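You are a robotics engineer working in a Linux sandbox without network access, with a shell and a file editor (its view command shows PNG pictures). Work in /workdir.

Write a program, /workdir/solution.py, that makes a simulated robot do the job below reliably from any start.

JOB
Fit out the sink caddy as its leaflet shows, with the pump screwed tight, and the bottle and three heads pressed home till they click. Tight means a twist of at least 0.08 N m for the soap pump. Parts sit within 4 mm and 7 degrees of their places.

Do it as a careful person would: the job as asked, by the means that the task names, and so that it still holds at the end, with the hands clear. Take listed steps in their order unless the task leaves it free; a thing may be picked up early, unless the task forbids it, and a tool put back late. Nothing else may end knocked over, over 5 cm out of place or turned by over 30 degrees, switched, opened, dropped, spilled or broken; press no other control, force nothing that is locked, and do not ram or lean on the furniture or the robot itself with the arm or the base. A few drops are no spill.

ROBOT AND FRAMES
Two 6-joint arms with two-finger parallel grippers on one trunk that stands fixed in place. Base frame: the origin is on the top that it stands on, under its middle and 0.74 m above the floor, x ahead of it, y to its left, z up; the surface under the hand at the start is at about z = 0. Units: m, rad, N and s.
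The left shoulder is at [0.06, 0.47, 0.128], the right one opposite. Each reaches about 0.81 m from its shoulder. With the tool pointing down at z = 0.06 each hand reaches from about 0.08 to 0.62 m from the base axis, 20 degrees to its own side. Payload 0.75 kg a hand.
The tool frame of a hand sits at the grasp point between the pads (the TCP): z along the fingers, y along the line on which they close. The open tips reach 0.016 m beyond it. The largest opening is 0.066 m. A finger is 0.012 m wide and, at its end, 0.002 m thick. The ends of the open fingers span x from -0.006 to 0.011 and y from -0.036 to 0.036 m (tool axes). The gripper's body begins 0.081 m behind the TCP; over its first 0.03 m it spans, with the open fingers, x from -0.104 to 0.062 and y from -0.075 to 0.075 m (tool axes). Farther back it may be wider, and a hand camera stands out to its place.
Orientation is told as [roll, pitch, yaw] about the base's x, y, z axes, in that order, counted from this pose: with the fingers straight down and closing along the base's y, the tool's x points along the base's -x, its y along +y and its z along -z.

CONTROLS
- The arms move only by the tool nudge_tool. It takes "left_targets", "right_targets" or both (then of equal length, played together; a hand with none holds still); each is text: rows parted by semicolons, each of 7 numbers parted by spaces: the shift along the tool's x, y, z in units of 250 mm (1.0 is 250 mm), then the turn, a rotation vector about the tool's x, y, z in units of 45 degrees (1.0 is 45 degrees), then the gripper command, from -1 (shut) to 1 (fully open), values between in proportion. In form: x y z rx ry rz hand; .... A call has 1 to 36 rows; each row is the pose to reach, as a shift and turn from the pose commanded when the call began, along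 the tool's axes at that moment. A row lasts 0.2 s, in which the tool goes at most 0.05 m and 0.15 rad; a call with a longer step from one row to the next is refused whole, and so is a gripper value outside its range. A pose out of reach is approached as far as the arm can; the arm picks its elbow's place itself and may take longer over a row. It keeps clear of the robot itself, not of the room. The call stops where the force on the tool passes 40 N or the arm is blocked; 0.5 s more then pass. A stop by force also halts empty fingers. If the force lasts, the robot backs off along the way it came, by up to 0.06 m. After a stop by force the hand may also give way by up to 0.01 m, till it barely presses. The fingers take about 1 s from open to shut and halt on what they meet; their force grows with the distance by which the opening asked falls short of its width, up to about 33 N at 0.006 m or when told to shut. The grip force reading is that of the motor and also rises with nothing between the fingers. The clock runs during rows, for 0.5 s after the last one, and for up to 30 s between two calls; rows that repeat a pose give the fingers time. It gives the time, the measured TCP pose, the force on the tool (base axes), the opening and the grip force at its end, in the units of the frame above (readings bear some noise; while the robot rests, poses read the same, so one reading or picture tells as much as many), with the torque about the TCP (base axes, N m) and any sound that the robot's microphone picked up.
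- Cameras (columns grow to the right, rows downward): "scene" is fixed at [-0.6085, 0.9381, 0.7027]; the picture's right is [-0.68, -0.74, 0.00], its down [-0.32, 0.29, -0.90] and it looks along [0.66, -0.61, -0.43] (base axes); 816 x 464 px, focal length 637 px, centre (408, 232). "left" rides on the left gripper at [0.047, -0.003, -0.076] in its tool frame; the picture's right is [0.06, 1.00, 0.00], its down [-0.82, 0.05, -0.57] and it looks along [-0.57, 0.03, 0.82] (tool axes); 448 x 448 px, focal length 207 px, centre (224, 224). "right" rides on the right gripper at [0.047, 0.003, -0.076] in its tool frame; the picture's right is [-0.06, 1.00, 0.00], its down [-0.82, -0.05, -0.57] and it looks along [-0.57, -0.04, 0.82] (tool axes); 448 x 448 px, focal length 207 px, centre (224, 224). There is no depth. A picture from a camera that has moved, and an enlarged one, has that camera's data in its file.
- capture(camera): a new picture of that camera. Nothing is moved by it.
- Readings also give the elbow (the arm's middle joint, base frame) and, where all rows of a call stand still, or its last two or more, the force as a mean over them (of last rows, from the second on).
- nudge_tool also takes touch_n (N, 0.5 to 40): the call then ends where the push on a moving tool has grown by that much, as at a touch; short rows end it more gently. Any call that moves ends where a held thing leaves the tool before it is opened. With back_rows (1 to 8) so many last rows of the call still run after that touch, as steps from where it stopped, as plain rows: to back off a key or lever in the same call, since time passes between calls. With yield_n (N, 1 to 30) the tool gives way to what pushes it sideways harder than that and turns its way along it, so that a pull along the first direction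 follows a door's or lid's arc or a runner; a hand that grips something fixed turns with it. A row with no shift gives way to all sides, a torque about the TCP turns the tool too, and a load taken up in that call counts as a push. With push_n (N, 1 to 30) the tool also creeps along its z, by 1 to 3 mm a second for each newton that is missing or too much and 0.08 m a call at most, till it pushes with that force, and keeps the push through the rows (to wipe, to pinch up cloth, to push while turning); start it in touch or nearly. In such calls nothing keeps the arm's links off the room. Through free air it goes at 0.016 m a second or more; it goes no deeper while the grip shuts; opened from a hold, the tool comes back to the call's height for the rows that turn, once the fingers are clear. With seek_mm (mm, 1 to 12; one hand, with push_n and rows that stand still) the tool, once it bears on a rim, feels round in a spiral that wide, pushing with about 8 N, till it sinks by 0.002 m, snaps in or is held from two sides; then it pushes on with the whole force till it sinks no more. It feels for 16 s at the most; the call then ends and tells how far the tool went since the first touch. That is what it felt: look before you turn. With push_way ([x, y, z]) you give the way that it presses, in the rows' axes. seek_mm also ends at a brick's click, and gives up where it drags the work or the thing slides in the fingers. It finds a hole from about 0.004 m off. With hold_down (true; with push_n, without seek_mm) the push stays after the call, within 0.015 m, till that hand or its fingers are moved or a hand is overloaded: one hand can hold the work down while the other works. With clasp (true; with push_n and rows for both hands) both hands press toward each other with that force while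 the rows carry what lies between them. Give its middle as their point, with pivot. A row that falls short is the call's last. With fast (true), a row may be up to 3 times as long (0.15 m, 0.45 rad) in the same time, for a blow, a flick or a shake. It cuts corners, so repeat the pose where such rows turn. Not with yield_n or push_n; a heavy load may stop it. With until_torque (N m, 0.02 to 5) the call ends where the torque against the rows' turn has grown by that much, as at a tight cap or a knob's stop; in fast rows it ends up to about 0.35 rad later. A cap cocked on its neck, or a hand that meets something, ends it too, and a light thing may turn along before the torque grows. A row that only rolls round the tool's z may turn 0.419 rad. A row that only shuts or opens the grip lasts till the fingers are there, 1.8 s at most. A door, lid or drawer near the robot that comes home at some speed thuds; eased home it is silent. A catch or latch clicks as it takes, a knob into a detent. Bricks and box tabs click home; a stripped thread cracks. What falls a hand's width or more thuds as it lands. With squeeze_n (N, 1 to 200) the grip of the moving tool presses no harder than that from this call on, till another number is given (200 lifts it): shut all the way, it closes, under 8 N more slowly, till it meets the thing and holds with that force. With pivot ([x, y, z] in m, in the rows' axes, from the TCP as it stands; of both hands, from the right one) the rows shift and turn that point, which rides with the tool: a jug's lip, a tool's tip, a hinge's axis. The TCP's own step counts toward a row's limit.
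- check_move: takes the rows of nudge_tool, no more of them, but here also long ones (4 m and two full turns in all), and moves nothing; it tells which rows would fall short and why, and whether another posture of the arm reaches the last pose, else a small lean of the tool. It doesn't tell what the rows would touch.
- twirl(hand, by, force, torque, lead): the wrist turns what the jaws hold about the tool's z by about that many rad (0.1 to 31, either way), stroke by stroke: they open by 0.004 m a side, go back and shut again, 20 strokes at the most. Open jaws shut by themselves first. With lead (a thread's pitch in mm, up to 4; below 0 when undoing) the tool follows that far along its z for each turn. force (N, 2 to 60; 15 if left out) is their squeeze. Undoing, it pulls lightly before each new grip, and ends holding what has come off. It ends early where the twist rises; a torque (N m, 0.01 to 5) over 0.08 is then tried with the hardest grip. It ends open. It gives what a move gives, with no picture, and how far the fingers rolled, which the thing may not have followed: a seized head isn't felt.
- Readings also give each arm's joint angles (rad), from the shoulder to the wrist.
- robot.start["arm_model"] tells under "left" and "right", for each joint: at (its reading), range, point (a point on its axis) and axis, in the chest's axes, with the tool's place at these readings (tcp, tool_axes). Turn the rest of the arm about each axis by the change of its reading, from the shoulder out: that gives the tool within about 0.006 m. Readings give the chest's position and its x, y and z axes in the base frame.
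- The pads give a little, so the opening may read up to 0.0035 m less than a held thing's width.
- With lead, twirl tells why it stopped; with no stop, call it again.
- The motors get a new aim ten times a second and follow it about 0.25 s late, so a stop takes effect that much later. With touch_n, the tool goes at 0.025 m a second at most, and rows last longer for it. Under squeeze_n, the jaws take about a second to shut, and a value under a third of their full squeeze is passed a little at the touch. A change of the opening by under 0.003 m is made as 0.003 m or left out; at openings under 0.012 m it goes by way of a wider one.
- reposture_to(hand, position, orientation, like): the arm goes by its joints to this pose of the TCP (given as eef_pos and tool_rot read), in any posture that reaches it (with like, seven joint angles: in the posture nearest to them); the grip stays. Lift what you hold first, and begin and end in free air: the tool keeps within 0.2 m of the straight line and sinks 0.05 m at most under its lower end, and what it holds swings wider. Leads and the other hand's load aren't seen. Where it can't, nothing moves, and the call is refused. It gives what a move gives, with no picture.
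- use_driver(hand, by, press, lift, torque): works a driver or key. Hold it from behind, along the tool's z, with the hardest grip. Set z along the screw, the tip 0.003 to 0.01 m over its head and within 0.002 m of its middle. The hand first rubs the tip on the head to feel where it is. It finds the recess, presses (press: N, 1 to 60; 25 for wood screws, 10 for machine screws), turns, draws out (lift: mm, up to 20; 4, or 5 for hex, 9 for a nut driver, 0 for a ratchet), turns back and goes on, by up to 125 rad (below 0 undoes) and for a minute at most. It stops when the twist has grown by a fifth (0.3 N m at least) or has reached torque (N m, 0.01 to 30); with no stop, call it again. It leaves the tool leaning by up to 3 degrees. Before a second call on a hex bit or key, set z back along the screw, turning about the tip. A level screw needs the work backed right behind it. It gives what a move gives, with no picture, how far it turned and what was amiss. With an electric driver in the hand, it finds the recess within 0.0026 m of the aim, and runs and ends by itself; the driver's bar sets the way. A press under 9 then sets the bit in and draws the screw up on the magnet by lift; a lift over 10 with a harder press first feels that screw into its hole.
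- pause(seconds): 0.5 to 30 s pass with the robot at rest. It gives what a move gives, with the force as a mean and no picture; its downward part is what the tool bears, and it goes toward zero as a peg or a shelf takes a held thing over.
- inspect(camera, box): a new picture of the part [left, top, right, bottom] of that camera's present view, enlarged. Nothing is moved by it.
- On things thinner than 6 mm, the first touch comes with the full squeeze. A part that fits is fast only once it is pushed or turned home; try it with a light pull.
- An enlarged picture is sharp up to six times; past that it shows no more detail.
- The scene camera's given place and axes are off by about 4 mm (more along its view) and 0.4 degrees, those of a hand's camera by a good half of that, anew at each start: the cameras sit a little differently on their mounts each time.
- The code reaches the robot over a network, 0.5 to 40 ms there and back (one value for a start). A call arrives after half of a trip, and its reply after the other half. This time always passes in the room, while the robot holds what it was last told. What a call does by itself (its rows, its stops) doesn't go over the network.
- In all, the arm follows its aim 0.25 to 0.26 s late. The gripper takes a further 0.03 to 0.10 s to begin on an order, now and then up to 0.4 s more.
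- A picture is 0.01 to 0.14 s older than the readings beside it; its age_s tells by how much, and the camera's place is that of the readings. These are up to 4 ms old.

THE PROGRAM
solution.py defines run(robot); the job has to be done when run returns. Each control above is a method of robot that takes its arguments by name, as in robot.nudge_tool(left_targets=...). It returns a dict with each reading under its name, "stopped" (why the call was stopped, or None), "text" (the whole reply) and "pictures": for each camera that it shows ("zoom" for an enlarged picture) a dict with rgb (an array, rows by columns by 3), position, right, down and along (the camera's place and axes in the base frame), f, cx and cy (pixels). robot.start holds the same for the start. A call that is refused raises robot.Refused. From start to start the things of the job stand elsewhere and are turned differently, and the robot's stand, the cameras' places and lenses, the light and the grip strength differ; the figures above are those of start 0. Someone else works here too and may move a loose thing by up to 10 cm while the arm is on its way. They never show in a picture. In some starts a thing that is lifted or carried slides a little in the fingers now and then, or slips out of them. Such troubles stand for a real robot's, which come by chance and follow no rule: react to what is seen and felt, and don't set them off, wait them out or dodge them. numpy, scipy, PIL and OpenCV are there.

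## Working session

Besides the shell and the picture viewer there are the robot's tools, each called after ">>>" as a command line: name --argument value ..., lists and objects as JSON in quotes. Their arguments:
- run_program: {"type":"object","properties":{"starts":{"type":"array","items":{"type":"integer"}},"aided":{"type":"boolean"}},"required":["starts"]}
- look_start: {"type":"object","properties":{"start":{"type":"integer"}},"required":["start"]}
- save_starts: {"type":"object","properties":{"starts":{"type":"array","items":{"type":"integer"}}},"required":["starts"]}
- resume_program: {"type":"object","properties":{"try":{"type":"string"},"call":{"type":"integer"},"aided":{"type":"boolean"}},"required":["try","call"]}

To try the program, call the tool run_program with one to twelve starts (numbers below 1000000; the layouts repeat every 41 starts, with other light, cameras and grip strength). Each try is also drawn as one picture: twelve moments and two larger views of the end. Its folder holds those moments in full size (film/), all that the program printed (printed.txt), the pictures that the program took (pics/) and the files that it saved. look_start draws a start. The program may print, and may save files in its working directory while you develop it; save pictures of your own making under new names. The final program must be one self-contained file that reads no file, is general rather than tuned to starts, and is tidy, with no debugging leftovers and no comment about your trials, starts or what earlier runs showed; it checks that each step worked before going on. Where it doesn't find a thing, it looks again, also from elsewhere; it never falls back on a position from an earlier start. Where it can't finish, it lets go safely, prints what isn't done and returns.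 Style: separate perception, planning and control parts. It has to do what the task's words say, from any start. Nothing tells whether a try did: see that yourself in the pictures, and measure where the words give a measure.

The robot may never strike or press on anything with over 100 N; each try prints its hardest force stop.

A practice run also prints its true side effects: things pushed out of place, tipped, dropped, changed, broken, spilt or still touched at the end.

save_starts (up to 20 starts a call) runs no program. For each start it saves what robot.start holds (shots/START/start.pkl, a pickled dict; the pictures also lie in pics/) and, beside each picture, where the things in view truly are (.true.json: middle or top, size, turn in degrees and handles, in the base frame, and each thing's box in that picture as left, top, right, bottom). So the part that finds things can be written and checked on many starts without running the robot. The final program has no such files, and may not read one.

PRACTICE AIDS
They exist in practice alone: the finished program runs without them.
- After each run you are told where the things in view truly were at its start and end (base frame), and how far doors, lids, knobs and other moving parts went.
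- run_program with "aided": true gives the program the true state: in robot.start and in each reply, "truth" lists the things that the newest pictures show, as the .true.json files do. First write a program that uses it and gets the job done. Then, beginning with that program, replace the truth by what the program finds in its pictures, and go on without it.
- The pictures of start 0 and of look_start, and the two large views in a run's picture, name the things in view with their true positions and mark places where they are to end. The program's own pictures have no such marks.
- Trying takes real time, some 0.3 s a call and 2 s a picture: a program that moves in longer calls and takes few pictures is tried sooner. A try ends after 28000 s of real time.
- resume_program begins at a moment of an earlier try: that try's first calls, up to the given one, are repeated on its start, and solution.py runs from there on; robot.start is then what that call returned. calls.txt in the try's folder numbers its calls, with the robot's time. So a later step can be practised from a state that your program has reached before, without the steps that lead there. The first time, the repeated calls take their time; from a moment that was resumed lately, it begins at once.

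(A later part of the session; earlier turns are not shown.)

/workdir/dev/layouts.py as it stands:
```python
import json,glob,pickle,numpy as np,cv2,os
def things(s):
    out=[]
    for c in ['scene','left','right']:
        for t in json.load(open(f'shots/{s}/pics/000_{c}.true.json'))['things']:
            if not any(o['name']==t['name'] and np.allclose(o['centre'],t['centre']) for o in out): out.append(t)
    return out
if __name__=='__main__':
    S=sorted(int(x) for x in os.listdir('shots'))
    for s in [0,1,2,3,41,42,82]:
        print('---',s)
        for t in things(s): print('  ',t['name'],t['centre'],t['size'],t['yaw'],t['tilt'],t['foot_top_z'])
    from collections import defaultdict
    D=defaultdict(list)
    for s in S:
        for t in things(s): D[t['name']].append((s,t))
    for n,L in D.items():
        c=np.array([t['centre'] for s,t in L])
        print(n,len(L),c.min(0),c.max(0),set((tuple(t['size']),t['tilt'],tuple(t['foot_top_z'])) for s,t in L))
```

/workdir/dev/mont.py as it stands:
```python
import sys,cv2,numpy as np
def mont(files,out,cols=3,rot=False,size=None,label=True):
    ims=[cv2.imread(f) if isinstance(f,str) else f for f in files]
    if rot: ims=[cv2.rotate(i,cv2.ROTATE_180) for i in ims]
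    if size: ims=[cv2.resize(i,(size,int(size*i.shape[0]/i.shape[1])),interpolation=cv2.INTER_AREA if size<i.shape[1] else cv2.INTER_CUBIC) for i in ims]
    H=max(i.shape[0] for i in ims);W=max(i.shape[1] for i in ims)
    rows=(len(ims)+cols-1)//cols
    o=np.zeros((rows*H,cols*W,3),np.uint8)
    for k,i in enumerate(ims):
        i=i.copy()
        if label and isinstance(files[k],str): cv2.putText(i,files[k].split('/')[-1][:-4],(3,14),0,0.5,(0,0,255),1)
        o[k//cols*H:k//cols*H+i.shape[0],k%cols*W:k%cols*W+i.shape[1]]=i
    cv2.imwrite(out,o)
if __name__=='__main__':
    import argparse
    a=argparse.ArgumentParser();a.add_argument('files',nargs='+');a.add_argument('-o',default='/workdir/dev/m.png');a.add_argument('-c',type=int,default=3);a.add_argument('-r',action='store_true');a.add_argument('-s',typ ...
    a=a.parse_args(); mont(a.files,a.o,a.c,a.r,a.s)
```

```bash
cd /workdir && sed -n 110,410p runs/056_start4/log.txt | cut -c1-130 | grep -v "confirm\|caddy sup"
```

```text
   route bottle table 1.95
   table left lean 0 up 0.0 cost 0.0 [351.5  326.26  29.8 ]
  [28] bottle in the hand sup 1.00 seen 264 moved [ 0.1  0.1 -0. ] mm [-0.  -0.2 -0.1] deg
   set down miss [ 0.25 -0.25  1.39] [0.9 0.4 6.2]
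  [29] bottle sup 0.99 seen 312 moved [-0.1 -0.3 -0. ] mm [ 0.  -0.  -0.4] deg
   route bottle seat 0.75
   pick left lean 48 up 0.0 cost 0.23 [352.62 327.8   28.81]
  [30] bottle sup 0.97 seen 382 moved [ 0. -1.  0.] mm [-0.   0.   0.1] deg
   call 249 check_move None {'every row is in reach': ''}
  [31] bottle sup 0.98 seen 376 moved [-0.1 -0.1  0. ] mm [-0.  0. -0.] deg
   eased in [-1.25  0.18 -0.44] [ 0.1 -0.5 -2.7]
   grasp gap 0.0534
  [32] bottle in the hand sup 0.96 seen 342 moved [0.3 0.4 0.6] mm [-0.4  0.3  0.3] deg
CHECKPOINT picked 261 t 406.0 cpu 38
   route bottle seat 0.51
   seat left lean 42 up 0.0 cost 0.51 [243.64 -12.25  73.23]
  [33] bottle in the hand sup 0.96 seen 344 moved [0.2 0.  0.2] mm [-0.  -0.4 -0.1] deg
  [36] bottle sup 0.98 seen 1373 moved [-0.1  0.   0.1] mm [ 0.1  0.1 -0.2] deg
   at 4.0 [ 0.45 -0.64 35.82] [-0.3  0.3 -0.4]
   at 0.0 [ 0.12  1.16 30.62] [-0.3 -1.8 -0.2]
   at -3.0 [ 0.06  0.74 29.52] [-0.5 -1.   4.6]
   bear 2.5 [-1.28  0.38 25.14] [ 0.1 -0.7  0.3] 0.0534
   bear 2.0 [-1.16  0.16 18.02] [ 0.2 -1.   2.1] 0.0534
   bear 2.0 [-1.37  0.58 15.52] [ 0.  -0.1 -0.4] 0.0534
   bear 2.0 [-1.34  0.35 13.46] [ 0.3 -0.9  1.8] 0.0534
   bear 2.0 [-1.29  0.37 11.74] [-0.3 -0.5  1.2] 0.0534
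   bear 2.0 [-1.3   0.34  8.4 ] [ 0.7 -1.4  0.3] 0.0534
   bear 2.0 [-1.47  0.42  5.07] [1.  1.2 0.2] 0.0534
   bear 2.0 [-1.26  0.02  1.81] [ 0.6 -2.5 -0.3] 0.0534
   bear 2.0 [-1.05  0.04  1.4 ] [0.7 0.  3.4] 0.0534
   bear 10.0 [-1.15  0.14  1.  ] [ 1.79 -2.01 13.75] 0.0534
   call 285 nudge_tool None {'heard': 'snap'}
   bear 14.0 [-1.3  -0.27 -0.1 ] [ 4.58 -7.19 14.62] 0.0534
   bear 0.5 [-0.79 -0.44 -0.07] [ 1.48 -3.08 -1.  ] 0.0534
  [37] snap down
  [40] bottle sup 0.95 seen 1236 moved [-0.1  0.   0.1] mm [ 0.1 -0.   0.1] deg
   misfit [-0.01  0.33  0.57]
CHECKPOINT released 295 t 459.8 cpu 39
CHECKPOINT pump 295 t 459.8 cpu 39
   route pump seat 1.65
   pick left lean 20 up 0.0 cost 0.07 [363.93 153.51  25.46]
  [41] pump sup 0.95 seen 376 moved [ 0.1 -0.  -0. ] mm [ 0.  -0.   0.2] deg
   call 301 check_move None {'every row is in reach': ''}
  [42] pump sup 0.91 seen 372 moved [ 0.3  0.4 -0. ] mm [ 0.  -0.  -0.2] deg
   eased in [-0.91  1.69 -2.01] [ 1.4 -2.3 -0.4]
   grasp gap 0.0325
  [43] pump in the hand sup 0.87 seen 330 moved [ 0.4  0.4 -0.8] mm [ 0.2 -0.3  0.4] deg
CHECKPOINT picked 313 t 491.2 cpu 44
   route pump seat 1.58
   seat left lean 70 up 0.0 cost 1.58 [238.4   -7.69 107.13]
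  [44] pump in the hand sup 0.93 seen 338 moved [-0.5  0.4  0.1] mm [ 1.  -0.1 -0.1] deg
  [47] bottle sup 0.96 seen 1076 moved [ 1.2 -0.6 -0.3] mm [-0.3 -0.7  0.7] deg
  [48] pump sup 0.91 seen 1008 moved [-0.3  0.1  0.5] mm [-0.2 -0.4 -0.1] deg
   at 4.0 [-0.    0.59 78.91] [ 0.3 -0.8  1.2]
   at 0.0 [-0.09 -0.1  74.85] [ 0.  -0.6  0.3]
   at -3.0 [ 0.77  1.08 71.96] [-1.1 -0.7  1. ]
   at 4.0 [ 0.19  1.44 17.02] [-0.1  2.6  0.4]
   at 0.0 [ 0.01  0.03 14.11] [-0.6  0.1  0.6]
   at -3.0 [ 0.3  -0.61 11.72] [0.3 0.5 0.9]
   call 334 nudge_tool None {'heard': 'pop'}
   bear 2.5 [-0.86  1.5   7.33] [-0.1 -0.4 -0.6] 0.0323
   bear 2.0 [0.29 0.25 6.95] [ 0.7 -0.7  4.5] 0.0323
   bear 0.5 [0.62 0.7  7.07] [-0.22  0.92  0.89] 0.0323
  [49] snap down
  [52] bottle sup 0.99 seen 624 moved [0.2 0.6 1.1] mm [ 0.2  0.3 -2.7] deg
  [53] pump sup 0.96 seen 984 moved [ 0.7 -0.4 -0.2] mm [-0.6 -0.1  7.5] deg
   misfit [5.98 0.28 0.11]
CHECKPOINT released 345 t 531.0 cpu 46
   turning [0.05 0.04]
   turn right lean 0 up 0.0 cost 0.04 [246.2  -12.38 121.83]
  [54] pump sup 0.89 seen 250 moved [-0.3 -0.1 -0.2] mm [-0.1  0.5 -0.1] deg
   call 350 check_move None {'every row is in reach': ''}
  [55] pump sup 0.89 seen 272 moved [-0.8  0.5  0.3] mm [ 0.   0.2 -0. ] deg
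   eased in [-0.13  0.67  0.37] [-0.1 -0.3 -2.6]
   turn 0 [244.85 -12.13 124.39] [-0.09  0.52  2.14] -0.01
   turn 0 [244.76 -12.11 124.29] [-0.15  0.66  4.33] 0.01
   turn 0.15 [244.57 -12.1  124.3 ] [0.  0.7 4.8] -0.01
   turn 0.3 [244.76 -12.08 124.2 ] [0.8 2.4 4.3] 0.01
   turn 0.3 [245.07 -12.26 124.03] [ 0.5 -0.6  3. ] 0.0
   turn 0.3 [245.46 -12.45 123.72] [1.2 0.5 4.9] 0.01
   turn 0.3 [245.76 -12.77 123.62] [-0.4 -0.6  5. ] 0.0
   turn 0.3 [245.87 -12.76 123.33] [0.1 0.2 2.7] 0.03
   turn 0.3 [245.86 -12.76 123.23] [0.2 0.3 5. ] 0.03
   turn 0.3 [245.66 -12.76 122.73] [ 0.2 -2.   4.4] 0.05
   turn 0.3 [245.66 -12.36 122.53] [0.5 1.4 7.6] 0.04
   turn 0.3 [245.48 -12.34 122.35] [0.5 1.  6.6] 0.03
   turn 0.3 [245.17 -12.95 122.24] [-0.8  0.1  5.3] 0.04
   turn 0.3 [244.78 -12.72 122.05] [-1.3 -0.4  4.4] 0.05
   turn 0.3 [244.88 -12.67 121.94] [-1.3 -0.2  3.1] 0.03
   turn 0.3 [244.57 -12.65 121.75] [-0.7 -0.8  3.5] 0.01
   turn 0.3 [244.45 -12.47 121.52] [-0.7  0.3  5.4] 0.0
   turn 0.3 [244.56 -12.38 121.42] [-0.8  0.4  5.2] 0.02
   turn 0.3 [244.68 -12.07 121.33] [-0.4 -0.3  4.5] 0.01
   turn 0.3 [244.66 -12.19 121.22] [-0.1 -0.6  3.6] 0.02
   turn 0.3 [244.85 -12.1  121.01] [0.  1.  6.1] 0.06
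   turn 0 [245.25 -12.41 119.11] [-0.52 -0.27  4.14] 0.02
   turn 0 [245.26 -12.41 119.11] [-0.9  -0.61  4.39] 0.0
   turn 0.15 [245.16 -12.36 119.05] [-0.8 -1.   5.1] 0.01
   turn 0.3 [245.36 -12.3  118.82] [ 0.3 -0.1  5.8] 0.07
   turn 0.3 [245.06 -12.39 118.82] [-0.1 -0.2  4.5] 0.02
   turn 0.3 [244.86 -12.35 118.73] [ 0.2 -0.4  4.5] 0.06
   turn 0.3 [245.17 -12.19 118.43] [-0.7 -1.8  4.8] 0.01
   turn 0.3 [245.26 -12.38 118.12] [1.1 1.  6.5] 0.04
   turn 0.3 [245.27 -12.25 117.94] [-0.6 -1.4  5.5] 0.07
   turn 0.3 [245.25 -12.37 117.74] [-0.8 -0.3  3.5] 0.02
   turn 0.3 [245.05 -12.21 117.22] [-0.3 -1.9  4.5] -0.02
   turn 0.3 [245.15 -12.1  117.03] [-0.4  0.4  4.3] 0.01
   turn 0.3 [245.16 -12.09 116.83] [0.5 1.8 6.3] 0.01
   turn 0.3 [245.07 -11.95 116.65] [-0.1 -0.8  5.5] 0.05
   turn 0.3 [245.06 -11.97 116.54] [-0.4 -1.3  5.2] 0.04
   turn 0.3 [244.96 -12.1  116.42] [-1.  -0.1  3.3] 0.05
   turn 0.3 [245.15 -12.01 116.12] [-0.3 -0.3  6.9] 0.05
   turn 0.3 [245.08 -11.78 116.14] [-0.8 -1.8  4.3] 0.01
   turn 0.3 [245.15 -11.72 115.92] [ 0.  -0.3  4.4] 0.04
   turn 0.3 [245.34 -11.85 115.81] [-1.   0.5  3.9] 0.02
   turn 0.3 [245.15 -11.83 115.62] [0.6 1.6 5.2] 0.0
   turn 0 [245.53 -11.58 116.29] [1.18 1.67 9.2 ] 0.04
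   turn 0 [245.55 -11.53 116.31] [ 0.71  2.43 10.15] -0.03
   turn 0.15 [245.54 -11.75 116.4 ] [-1.1 -2.1  6.5] 0.04
   turn 0.3 [245.47 -12.1  116.21] [0.4 2.3 6.2] 0.05
   turn 0.3 [245.55 -12.31 116.12] [-0.3 -1.2  4.6] 0.06
   turn 0.3 [245.54 -12.34 115.91] [-1.6  0.2  5. ] 0.03
   turn 0.3 [245.64 -12.72 115.73] [-1.1 -1.7  5.2] 0.01
   turn 0.3 [245.46 -12.22 115.42] [1.5 1.1 9.9] 0.1
   turn 0.3 [245.15 -12.07 115.35] [0.7 0.5 7.1] 0.21
  [58] bottle sup 1.00 seen 294 moved [-0.3 -1.1  0.4] mm [-1.2  1.1  0.2] deg
  [59] pump sup 0.84 seen 416 moved [ 0.2 -0.3 -0.1] mm [-0.5 -0.4 -0.1] deg
   misfit [-1.56  0.65  1.56]
   reseat right lean 1 up 0.0 cost 0.74 [245.15 -12.07 112.61]
  [60] pump sup 0.86 seen 208 moved [-0.6  0.6 -0. ] mm [ 0.3  0.4 -0.1] deg
   call 440 check_move None {'every row is in reach': ''}
  [61] pump sup 0.89 seen 240 moved [ 0.2 -0.3  0.4] mm [-0.3  0.  -0. ] deg
   eased in [ 0.11 -0.28  0.29] [ 0.5 -0.3  2.2]
   grasp gap 0.0327
   bear 2.0 [-0.11 -0.43  4.54] [ 1.2  1.1 -1.1] 0.0327
   bear 2.0 [-0.22 -0.67  0.44] [0.5 1.8 0.7] 0.0327
   bear 2.0 [-0.09 -0.11 -0.08] [-1.6 -2.1  1.3] 0.0327
   bear 3.5 [ 0.06  0.09 -0.09] [0.4 1.6 8.5] 0.0327
   bear 10.0 [-0.09 -0.09 -0.09] [-0.72 -1.06  8.83] 0.0327
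   bear 14.0 [-0.04  0.1  -0.17] [-0.1   0.72 13.55] 0.0327
   bear 18.0 [-0.23  0.02 -0.66] [ 0.42  0.87 17.26] 0.0327
   bear 22.0 [-0.18 -0.35 -1.67] [-0.38  0.36 20.03] 0.0327
   bear 26.0 [-0.23 -0.29 -1.96] [ 0.52  1.42 24.29] 0.0327
   bear 30.0 [-0.28 -0.31 -3.96] [ 1.02  1.8  25.29] 0.0325
   bear 34.0 [-0.29 -0.33 -4.16] [ 0.19  0.6  33.98] 0.0325
   bear 38.0 [-0.29 -0.33 -4.16] [-0.09 -0.07 38.03] 0.0325
   bear 0.5 [-0.22 -0.25 -3.97] [-1.2  -3.63  1.6 ] 0.0325
  [62] snap down
  [65] bottle sup 1.00 seen 304 moved [ 0.1 -0.9 -0.8] mm [-1.1 -0.4  0.1] deg
  [66] pump sup 0.84 seen 416 moved [ 0.  -0.1  0.3] mm [-0.1 -0.  -0. ] deg
   misfit [-1.98  0.61  1.71]
   push right lean 14 up 0.0 cost 0.07 [245.17 -16.38 129.79]
  [67] pump sup 0.87 seen 260 moved [-0.2  0.2  0.1] mm [-0.2  0.2 -0.1] deg
   call 477 check_move None {'every row is in reach': ''}
  [68] pump sup 0.88 seen 252 moved [-0.2 -0.1  0.3] mm [-0.1  0.   0.1] deg
   eased in [-0.03  0.93  1.06] [-1.8 -4.4  5.7]
   bear 10.0 [ 0.05 -0.54  0.28] [0.19 1.2  9.58] 0.0236
   bear 14.0 [ 0.01 -0.55  0.27] [ 0.94  3.61 15.57] 0.0236
   bear 18.0 [-0.08 -1.01  0.27] [-0.21  2.06 19.04] 0.0236
   bear 22.0 [ 0.08 -1.4   0.22] [ 0.69  3.11 23.88] 0.0236
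   bear 26.0 [ 0.21 -0.54  0.25] [ 1.07  5.11 27.23] 0.0236
   bear 30.0 [ 0.13 -1.1   0.24] [ 1.22  3.56 32.09] 0.0236
   bear 34.0 [ 0.02 -1.02  0.23] [ 1.74  5.9  36.5 ] 0.0236
  [71] bottle sup 1.00 seen 308 moved [ 0.3 -0.7  0.1] mm [-0.9 -0.3  0.6] deg
  [72] pump sup 0.84 seen 524 moved [-0.  -0.2  0.1] mm [-0.2 -0.  -1.1] deg
   misfit [-1.54  1.02  1.69]
   reseat right lean 2 up 0.0 cost 0.75 [245.46 -11.98 111.9 ]
  [73] pump sup 0.87 seen 208 moved [ 0.   0.8 -0.5] mm [ 0.8  0.2 -0. ] deg
   call 501 check_move None {'every row is in reach': ''}
  [74] pump sup 0.87 seen 238 moved [-0.1 -0.   0.6] mm [-0.1 -0.  -0.1] deg
   eased in [-0.08  0.06 -0.11] [0.5 0.4 1.7]
   grasp gap 0.0319
   bear 2.0 [-0.62 -0.57  3.74] [ 0.3 -0.2 -1.3] 0.0319
   bear 2.0 [-0.27 -0.58  1.13] [0.5 1.7 4.9] 0.0319
   bear 2.0 [-0.27  0.05  1.13] [-0.5  0.3  5.2] 0.0319
   bear 10.0 [-0.14 -0.07  0.92] [ 0.08  1.44 11.94] 0.0319
   bear 14.0 [0.06 0.21 0.72] [-0.39 -0.9  14.02] 0.0319
   bear 18.0 [ 0.13 -0.25 -0.85] [ 0.21  1.62 17.55] 0.0319
   bear 22.0 [ 0.13 -0.28 -0.87] [-0.25 -0.52 23.37] 0.0319
   bear 26.0 [ 0.16 -0.26 -1.37] [-0.36  0.44 27.15] 0.0319
   bear 30.0 [ 0.05 -0.03 -2.47] [ 0.32  1.58 27.35] 0.0319
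   bear 34.0 [ 0.04 -0.05 -2.88] [-0.04  1.15 33.56] 0.0319
   call 522 nudge_tool stopped in row 4 (right hand): the force on the tool passed its limit at 41 N (the readings are from after 
   bear 0.5 [ 0.01  0.81 -0.99] [ 0.01  0.22 -0.87] 0.0319
  [75] snap down
  [78] bottle sup 1.00 seen 304 moved [ 0.1 -0.6  1.1] mm [-0.1 -0.5  0.9] deg
  [79] pump sup 0.87 seen 416 moved [ 0.  -0.1  0.2] mm [-0.1 -0.   0.2] deg
   misfit [-1.94  0.68  2.57]
   push right lean 14 up 0.0 cost 0.06 [243.67 -16.38 131.06]
  [80] pump sup 0.89 seen 260 moved [-0.1  0.1  0.4] mm [-0.2  0.3 -0.1] deg
   call 536 check_move None {'every row is in reach': ''}
  [81] pump sup 0.89 seen 252 moved [-0.2 -0.3  0.1] mm [-0.1  0.  -0. ] deg
   eased in [0.06 0.95 0.26] [-1.  -2.5  3.9]
   bear 10.0 [-0.13 -0.38 -0.46] [ 0.91  1.35 13.11] 0.0239
   bear 14.0 [-0.13 -1.18 -0.67] [ 0.25  1.15 16.47] 0.0239
   bear 18.0 [-0.05 -1.22 -0.77] [ 0.57  1.62 20.34] 0.0239
   bear 22.0 [-0.28 -2.04 -0.69] [ 0.74  1.57 23.41] 0.0239
   bear 26.0 [-0.31 -2.46 -0.6 ] [ 0.38  0.79 24.45] 0.0239
   bear 30.0 [-0.24 -2.41 -0.59] [ 0.37  0.55 28.88] 0.0239
   bear 34.0 [-0.28 -2.52 -0.7 ] [ 0.88  1.87 30.31] 0.0239
   bear 38.0 [-0.29 -2.6  -0.72] [ 1.12  2.34 35.6 ] 0.0239
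  [84] bottle sup 1.00 seen 308 moved [-0.   1.  -0.8] mm [ 1.8  1.  -0.1] deg
  [85] pump sup 0.85 seen 528 moved [ 0.1  0.  -0.1] mm [-0.1 -0.1 -0.7] deg
   misfit [-0.93  1.16  0.4 ]
CHECKPOINT pump head 557 t 807.4 cpu 50
   route pump head seat 0.75
   pick right lean 0 up 0.0 cost 0.7 [ 147.97 -174.37   20.  ]
  [86] pump head sup 0.99 seen 182 moved [-0.2  0.3  0. ] mm [ 0.   0.  -0.4] deg
   call 560 check_move None {'every row is in reach': ''}
  [87] pump head sup 0.96 seen 180 moved [ 0.1 -0.1  0. ] mm [0. 0. 0.] deg
   eased in [-0.77  0.2  -0.58] [-0.3  0.2  2.2]
   grasp gap 0.0236
  [88] pump head in the hand sup 0.88 seen 162 moved [-0.3  0.6  0.3] mm [ 0.9  0.4 -0. ] deg
CHECKPOINT picked 569 t 823.4 cpu 54
   route pump head seat 0.05
   seat right lean 2 up 0.0 cost 0.05 [246.11 -10.82 142.83]
  [89] pump head in the hand sup 0.86 seen 162 moved [-0.1 -0.1  0.2] mm [0.1 0.3 0.2] deg
  [92] pump sup 0.85 seen 721 moved [-0.3  0.6  1. ] mm [ 1.9 -0.1 -0.6] deg
  [93] pump head sup 0.83 seen 504 moved [-0.1 -0.   0.1] mm [-0.1  0.3 -0.3] deg
   at 4.0 [ 0.34  0.08 16.51] [-0.2 -1.6 -0.4]
   at 0.0 [ 0.27 -0.23 10.  ] [0.9 1.8 1.2]
   at -3.0 [ 0.9  -0.04  8.78] [1.5 5.1 2. ]
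   bear 2.0 [-0.16 -0.2   7.  ] [-0.9 -2.4 -0.7] 0.0236
   bear 2.0 [-0.1   0.38  6.59] [-0.4 -0.1  1.6] 0.0236
   bear 3.5 [-0.15 -0.29  5.68] [0.4 1.9 4.4] 0.0236
   bear 3.0 [0.1 0.3 5.4] [1.2 2.3 8.2] 0.0236
   bear 10.0 [-0.55 -0.88  5.22] [0.23 0.6  8.5 ] 0.0236
   bear 14.0 [-0.56 -0.72  4.99] [ 0.52  1.15 12.28] 0.0236
   bear 18.0 [-0.25 -0.38  4.2 ] [-0.37 -0.18 15.56] 0.0236
   bear 22.0 [-0.5  -0.47  2.1 ] [-0.11  0.55 19.47] 0.0236
   call 592 nudge_tool None {'heard': 'snap'}
   bear 26.0 [-0.52 -0.7  -1.29] [-0.21  0.36 21.57] 0.0236
   bear 0.5 [-0.23 -0.03 -1.39] [-0.9  -2.06  1.57] 0.0236
  [94] snap down
  [97] pump sup 0.91 seen 449 moved [-0.   0.3 -0.5] mm [ 1.1 -0.1  0.1] deg
  [98] pump head sup 0.89 seen 661 moved [ 0.2 -0.2  0.5] mm [-0.1 -0.2 -0.1] deg
   misfit [-0.88  0.64  1.86]
CHECKPOINT released 602 t 863.6 cpu 55
CHECKPOINT dish handle 602 t 863.6 cpu 55
   route dish handle seat 0.52
   pick right lean 30 up 0.0 cost 0.08 [ 388.47 -201.05   72.99]
  [99] dish handle sup 0.98 seen 350 moved [ 0.  -0.9  0. ] mm [ 0.   0.  -1.2] deg
   call 606 check_move None {'every row is in reach': ''}
  [100] dish handle sup 0.97 seen 350 moved [-0.4  0.5  0. ] mm [ 0.   0.  -0.2] deg
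   eased in [ 0.36  0.51 -0.46] [ 2.2  1.6 -1.3]
   grasp gap 0.0165
  [101] dish handle in the hand sup 0.93 seen 318 moved [0.4 0.1 0.2] mm [-0.4  0.1  0.1] deg
CHECKPOINT picked 617 t 884.4 cpu 58
   route dish handle seat 0.44
   seat right lean 30 up 0.0 cost 0.44 [247.   163.03  83.  ]
  [102] dish handle in the hand sup 0.92 seen 320 moved [-0.1 -0.6  0.2] mm [ 0.1 -0.2  0.1] deg
  [105] dish handle sup 0.90 seen 1153 moved [ 0.3  0.9 -0.5] mm [-0.7  0.3  0.2] deg
   at 4.0 [ 0.32 -0.32 35.07] [1.3 4.4 0.3]
   at 0.0 [ 0.3  -0.43 34.88] [ 0.1  0.3 -1.5]
   at -3.0 [ 0.65  1.1  30.77] [1.3 3.4 2.2]
   bear 2.5 [ 0.32 -1.3  30.19] [-0.4 -1.9  0.9] 0.0165
   at 4.0 [ 1.05  0.52 41.38] [-0.7 -2.   0.1]
   at 0.0 [ 1.63  0.97 32.28] [0.7 0.9 1.2]
   at -3.0 [-0.2  -1.48 27.65] [ 0.5 -1.   0.2]
   bear 2.0 [-0.66 -2.82 22.47] [ 0.  -0.8  0.3] 0.0165
   bear 2.0 [-0.71 -2.57 13.49] [1.  5.2 1.2] 0.0165
   bear 2.0 [-0.73 -2.51  8.69] [ 0.7  1.6 -1.8] 0.0165
   bear 2.0 [-0.46 -2.98  5.91] [-1.3 -0.9  0.1] 0.0165
   bear 2.0 [-0.89 -3.1   2.58] [-0.5  0.6  1.4] 0.0165
   bear 2.0 [-0.5  -2.19  0.58] [-0.3 -0.1  3. ] 0.0165
   bear 2.0 [-0.58 -1.52  0.58] [0.5 0.7 4.7] 0.0165
   bear 0.5 [-0.12 -1.15  0.9 ] [ 0.01 -0.61 -0.02] 0.0165
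  [106] snap down
  [109] dish handle sup 0.93 seen 939 moved [0.2 0.7 0.1] mm [ 0.5 -0.2 -0. ] deg
   misfit [0.37 0.99 0.37]
CHECKPOINT released 660 t 943.7 cpu 60
CHECKPOINT cup handle 660 t 943.7 cpu 60
   route cup handle table 1.27
   pick right lean 0 up 0.0 cost 0.01 [ 411.91 -268.07   83.99]
  [110] cup handle sup 1.00 seen 174 moved [-0.1 -0.8  0. ] mm [-0.   0.   0.2] deg
```

```bash
cd /workdir && ls runs/056_start4 | head -50; sed -n 438,470p runs/056_start4/calls.txt | cut -c1-220; cat dev/off.py | head -30
```

```text
calls.txt
cp_1000.pkl
cp_1041.pkl
cp_1057.pkl
cp_1084.pkl
cp_1113.pkl
cp_112.pkl
cp_1151.pkl
cp_1191.pkl
cp_126.pkl
cp_163.pkl
cp_180.pkl
cp_218.pkl
cp_233.pkl
cp_261.pkl
cp_295.pkl
cp_313.pkl
cp_345.pkl
cp_557.pkl
cp_569.pkl
cp_602.pkl
cp_617.pkl
cp_660.pkl
cp_676.pkl
cp_702.pkl
cp_739.pkl
cp_754.pkl
cp_788.pkl
cp_804.pkl
cp_828.pkl
cp_858.pkl
cp_879.pkl
cp_908.pkl
cp_948.pkl
cp_967.pkl
film
film.png
log.txt
moves.pkl
pics
printed.txt
see
solution.py
st1.pkl
438 676.0 s nudge_tool
439 676.0 s inspect
440 676.1 s check_move
441 678.0 s nudge_tool
442 678.0 s inspect
443 679.0 s nudge_tool
444 680.1 s nudge_tool
445 681.0 s nudge_tool
446 682.5 s nudge_tool
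447 683.5 s nudge_tool
448 684.4 s nudge_tool
449 685.3 s nudge_tool
450 686.2 s nudge_tool
451 687.1 s nudge_tool
452 690.5 s nudge_tool
453 693.8 s nudge_tool
454 697.1 s nudge_tool
455 700.4 s nudge_tool
456 701.7 s nudge_tool
457 703.0 s nudge_tool
458 704.4 s nudge_tool
459 705.7 s nudge_tool
460 707.0 s nudge_tool
461 708.3 s nudge_tool
462 709.6 s nudge_tool
463 711.0 s nudge_tool
464 712.5 s nudge_tool
465 712.5 s inspect
466 712.5 s capture
467 713.9 s nudge_tool
468 714.8 s nudge_tool
469 717.1 s nudge_tool
470 718.2 s nudge_tool
import sys; sys.path.insert(0,'/workdir/dev')
from sol import *
from mont import mont
from layouts import things
class Fake:
    Refused=Exception
    def __init__(s,start): s.start=start
def load(run,name='st'):
    st,rec,start,X=pickle.load(open(f'{run}/{name}.pkl','rb')); rig=Rig(Fake(start)); out=[]
    for s,e in X['errors'].items(): rig.hands[s].arm.set_errors(e)
    for cam,j,g,vs in st:
        S=Station(cam,j,g); rig.locate(S)
        out.append((S,[View(S,dict(rgb=r,f=f,cx=c[0]+.5,cy=c[1]+.5)) for r,f,c in vs]))
    X['rec']=rec; return rig,out,X
def truth(run): return things(int(run.rstrip('/').split('start')[1])%41)
def bgr(v): return v.rgb[...,::-1].copy()
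def shot(run,n):
    D=pickle.load(open(f'/workdir/runs/{run}/see/{int(n):03d}.pkl','rb')); K=kit(); V=[]
    for j,f,c,T,R in D['views']:
        S=Station('x',{},{},T,Solids(R[0].astype(float),*R[1:])); V.append(View(S,dict(rgb=cv2.imdecode(j,1),f=f,cx=c[0]+.5,cy=c[1]+.5)))
    D['views']=V; D['thing']=K[D['name']]; D['blockers']=[Solids.joined([K[n].shape.solids.placed(T,.0007) for n,T in D['others'].items()])]; return D
```

```bash
cd /workdir && for s in 1 2 3 5 6 7 22; do echo "== $s"; grep -n -B3 -A3 "'pop'" runs/056_start$s/log.txt | cut -c1-120; grep -n "'snap'" runs/056_start$s/log.txt | cut -c1-80 | head -3; done
```

```text
== 1
169-   at 4.0 [ 0.12 -1.98 19.54] [ 0.  -4.3 -1.5]
170-   at 0.0 [ 0.44 -0.57 18.53] [-0.4 -0.7 -0.3]
171-   at -3.0 [0.69 0.86 8.58] [-0.5  0.7  0.5]
172:   call 359 nudge_tool None {'heard': 'pop'}
173-   bear 2.0 [-0.07  0.16  5.68] [-0.3  1.1  3.3] 0.0328
174-   bear 2.0 [ 0.19 -0.04  5.79] [-0.6  2.6  4.4] 0.0328
175-   bear 0.5 [0.32 0.05 5.79] [-0.54  2.41  1.22] 0.0328
139:   call 311 nudge_tool None {'heard': 'snap'}
177:   call 364 nudge_tool None {'heard': 'snap'}
283:   call 507 nudge_tool None {'heard': 'snap'}
== 2
190-   at 4.0 [ 1.2  -0.53 18.41] [ 0.7 -0.8 -1.7]
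191-   at 0.0 [ 0.73 -0.27 16.43] [ 0.6 -0.9  1.2]
192-   at -3.0 [ 0.56 -0.37  9.98] [-0.2  0.3  1.6]
193:   call 360 nudge_tool None {'heard': 'pop'}
194-   bear 2.0 [0.72 0.91 6.63] [-0.1  0.1  3.4] 0.0322
195-   bear 2.0 [1.46 0.41 6.69] [1.1 1.1 4.7] 0.0322
196-   bear 0.5 [-0.08 -0.6   8.08] [-0.14  0.75  0.34] 0.0322
--
308-   at 4.0 [-0.26 -0.4  17.64] [-2.5 -4.  -1.3]
309-   at 0.0 [ 0.32  0.31 13.38] [0.5 0.5 0.9]
310-   at -3.0 [ 0.07 -0.07  8.14] [3.8 5.6 4.3]
311:   call 530 nudge_tool None {'heard': 'pop'}
312-   bear 2.0 [ 0.44 -1.28  8.74] [0.7 1.1 0.1] 0.0233
313-   bear 3.5 [ 0.19 -2.12  8.68] [-2.3 -1.4 -2.1] 0.0233
314-   bear 5.0 [-0.35 -0.23  8.22] [1.3 0.8 3.5] 0.0233
147:   call 286 nudge_tool None {'heard': 'snap'}
282:   call 489 nudge_tool None {'heard': 'snap'}
323:   call 541 nudge_tool None {'heard': 'snap'}
== 3
266-   at 4.0 [-0.53  0.21 17.11] [-0.2 -0.2  0.6]
267-   at 0.0 [ 0.59 -0.59 13.2 ] [-0.6 -0.2  0.8]
268-   at -3.0 [0.62 0.4  9.08] [-0.5 -0.4  1.4]
269:   call 665 nudge_tool None {'heard': 'pop'}
270-   bear 2.0 [-0.29 -0.53  5.86] [-0.4  0.7 -0.1] 0.032
271-   bear 2.0 [ 0.01 -0.61  5.77] [ 0.9 -0.1  7.7] 0.032
272-   bear 0.5 [ 0.01 -0.61  5.77] [ 0.2  -1.03  4.74] 0.032
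195:   call 497 nudge_tool None {'heard': 'snap'}
274:   call 670 nudge_tool None {'heard': 'snap'}
368:   call 796 nudge_tool None {'heard': 'snap'}
== 5
217-   at 0.0 [ 0.62 -1.41 15.55] [ 0.6 -0.2  1.8]
218-   at -3.0 [0.07 0.08 9.68] [-0.1 -0.1  1. ]
219-   bear 2.0 [-0.19  0.97  7.14] [ 2.6 -3.4  1.2] 0.032
220:   call 484 nudge_tool None {'heard': 'pop'}
221-   bear 2.0 [0.14 0.46 5.9 ] [0.  0.4 4.5] 0.032
222-   bear 2.0 [ 0.44 -0.18  5.86] [-3.2  1.7  6.4] 0.032
223-   bear 0.5 [ 0.31 -0.13  5.86] [0.06 0.67 4.88] 0.032
138:   call 283 nudge_tool None {'heard': 'snap'}
225:   call 489 nudge_tool None {'heard': 'snap'}
341:   call 701 nudge_tool None {'heard': 'snap'}
== 6
226-   turn 0.3 [317.25 202.42 116.42] [ 2.4 -1.8  5.7] 0.02
227-   turn 0.3 [317.43 202.11 116.29] [ 1.5 -2.6  5. ] 0.01
228-   turn 0.3 [317.53 201.7  115.91] [ 3.2 -3.5  5.8] 0.0
229:   call 399 nudge_tool None {'heard': 'pop'}
230-   turn 0.3 [317.04 201.8  115.64] [ 1.4 -1.2  4.8] 0.04
231-   call 400 nudge_tool None {'heard': 'snap'}
232-   turn 0 [316.1  201.25 115.48] [ 0.51 -0.87  5.75] 0.03
140:   call 278 nudge_tool None {'heard': 'snap'}
231:   call 400 nudge_tool None {'heard': 'snap'}
305:   call 581 nudge_tool None {'heard': 'snap'}
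== 7
177-   at 0.0 [-1.12  0.81 15.7 ] [0.2 0.1 0.8]
178-   at -3.0 [ 0.03 -1.29  8.67] [-0.2  0.1  1.1]
179-   bear 2.0 [-0.87 -0.37  5.46] [0.4 2.2 2.5] 0.0319
180:   call 382 nudge_tool None {'heard': 'pop'}
181-   bear 2.0 [-0.37  0.19  5.51] [-0.6 -0.6  4.2] 0.0319
182-   bear 0.5 [-0.36  0.32  5.56] [-1.23 -0.97  3.38] 0.0319
183-  [49] snap down
118:   call 252 nudge_tool None {'heard': 'snap'}
184:   call 386 nudge_tool None {'heard': 'snap'}
282:   call 522 nudge_tool None {'heard': 'snap'}
== 22
194-   at 4.0 [ 0.67 -2.29 17.45] [ 0.2 -0.3 -1.5]
195-   at 0.0 [ 0.62  1.06 16.22] [0.2 0.4 1.1]
196-   at -3.0 [ 0.39 -0.26  9.62] [-0.9  1.6  1.6]
197:   call 461 nudge_tool None {'heard': 'pop'}
198-   bear 2.0 [-0.64  0.27  6.15] [ 0.  -2.   3.6] 0.0326
199-   bear 2.0 [-0.49  0.7   6.07] [-0.8 -3.4  5.5] 0.0326
200-   bear 0.5 [-0.49  0.76  6.07] [-0.87  0.44  3.05] 0.0326
126:   call 279 nudge_tool None {'heard': 'snap'}
202:   call 466 nudge_tool None {'heard': 'snap'}
307:   call 611 nudge_tool None {'heard': 'snap'}
```

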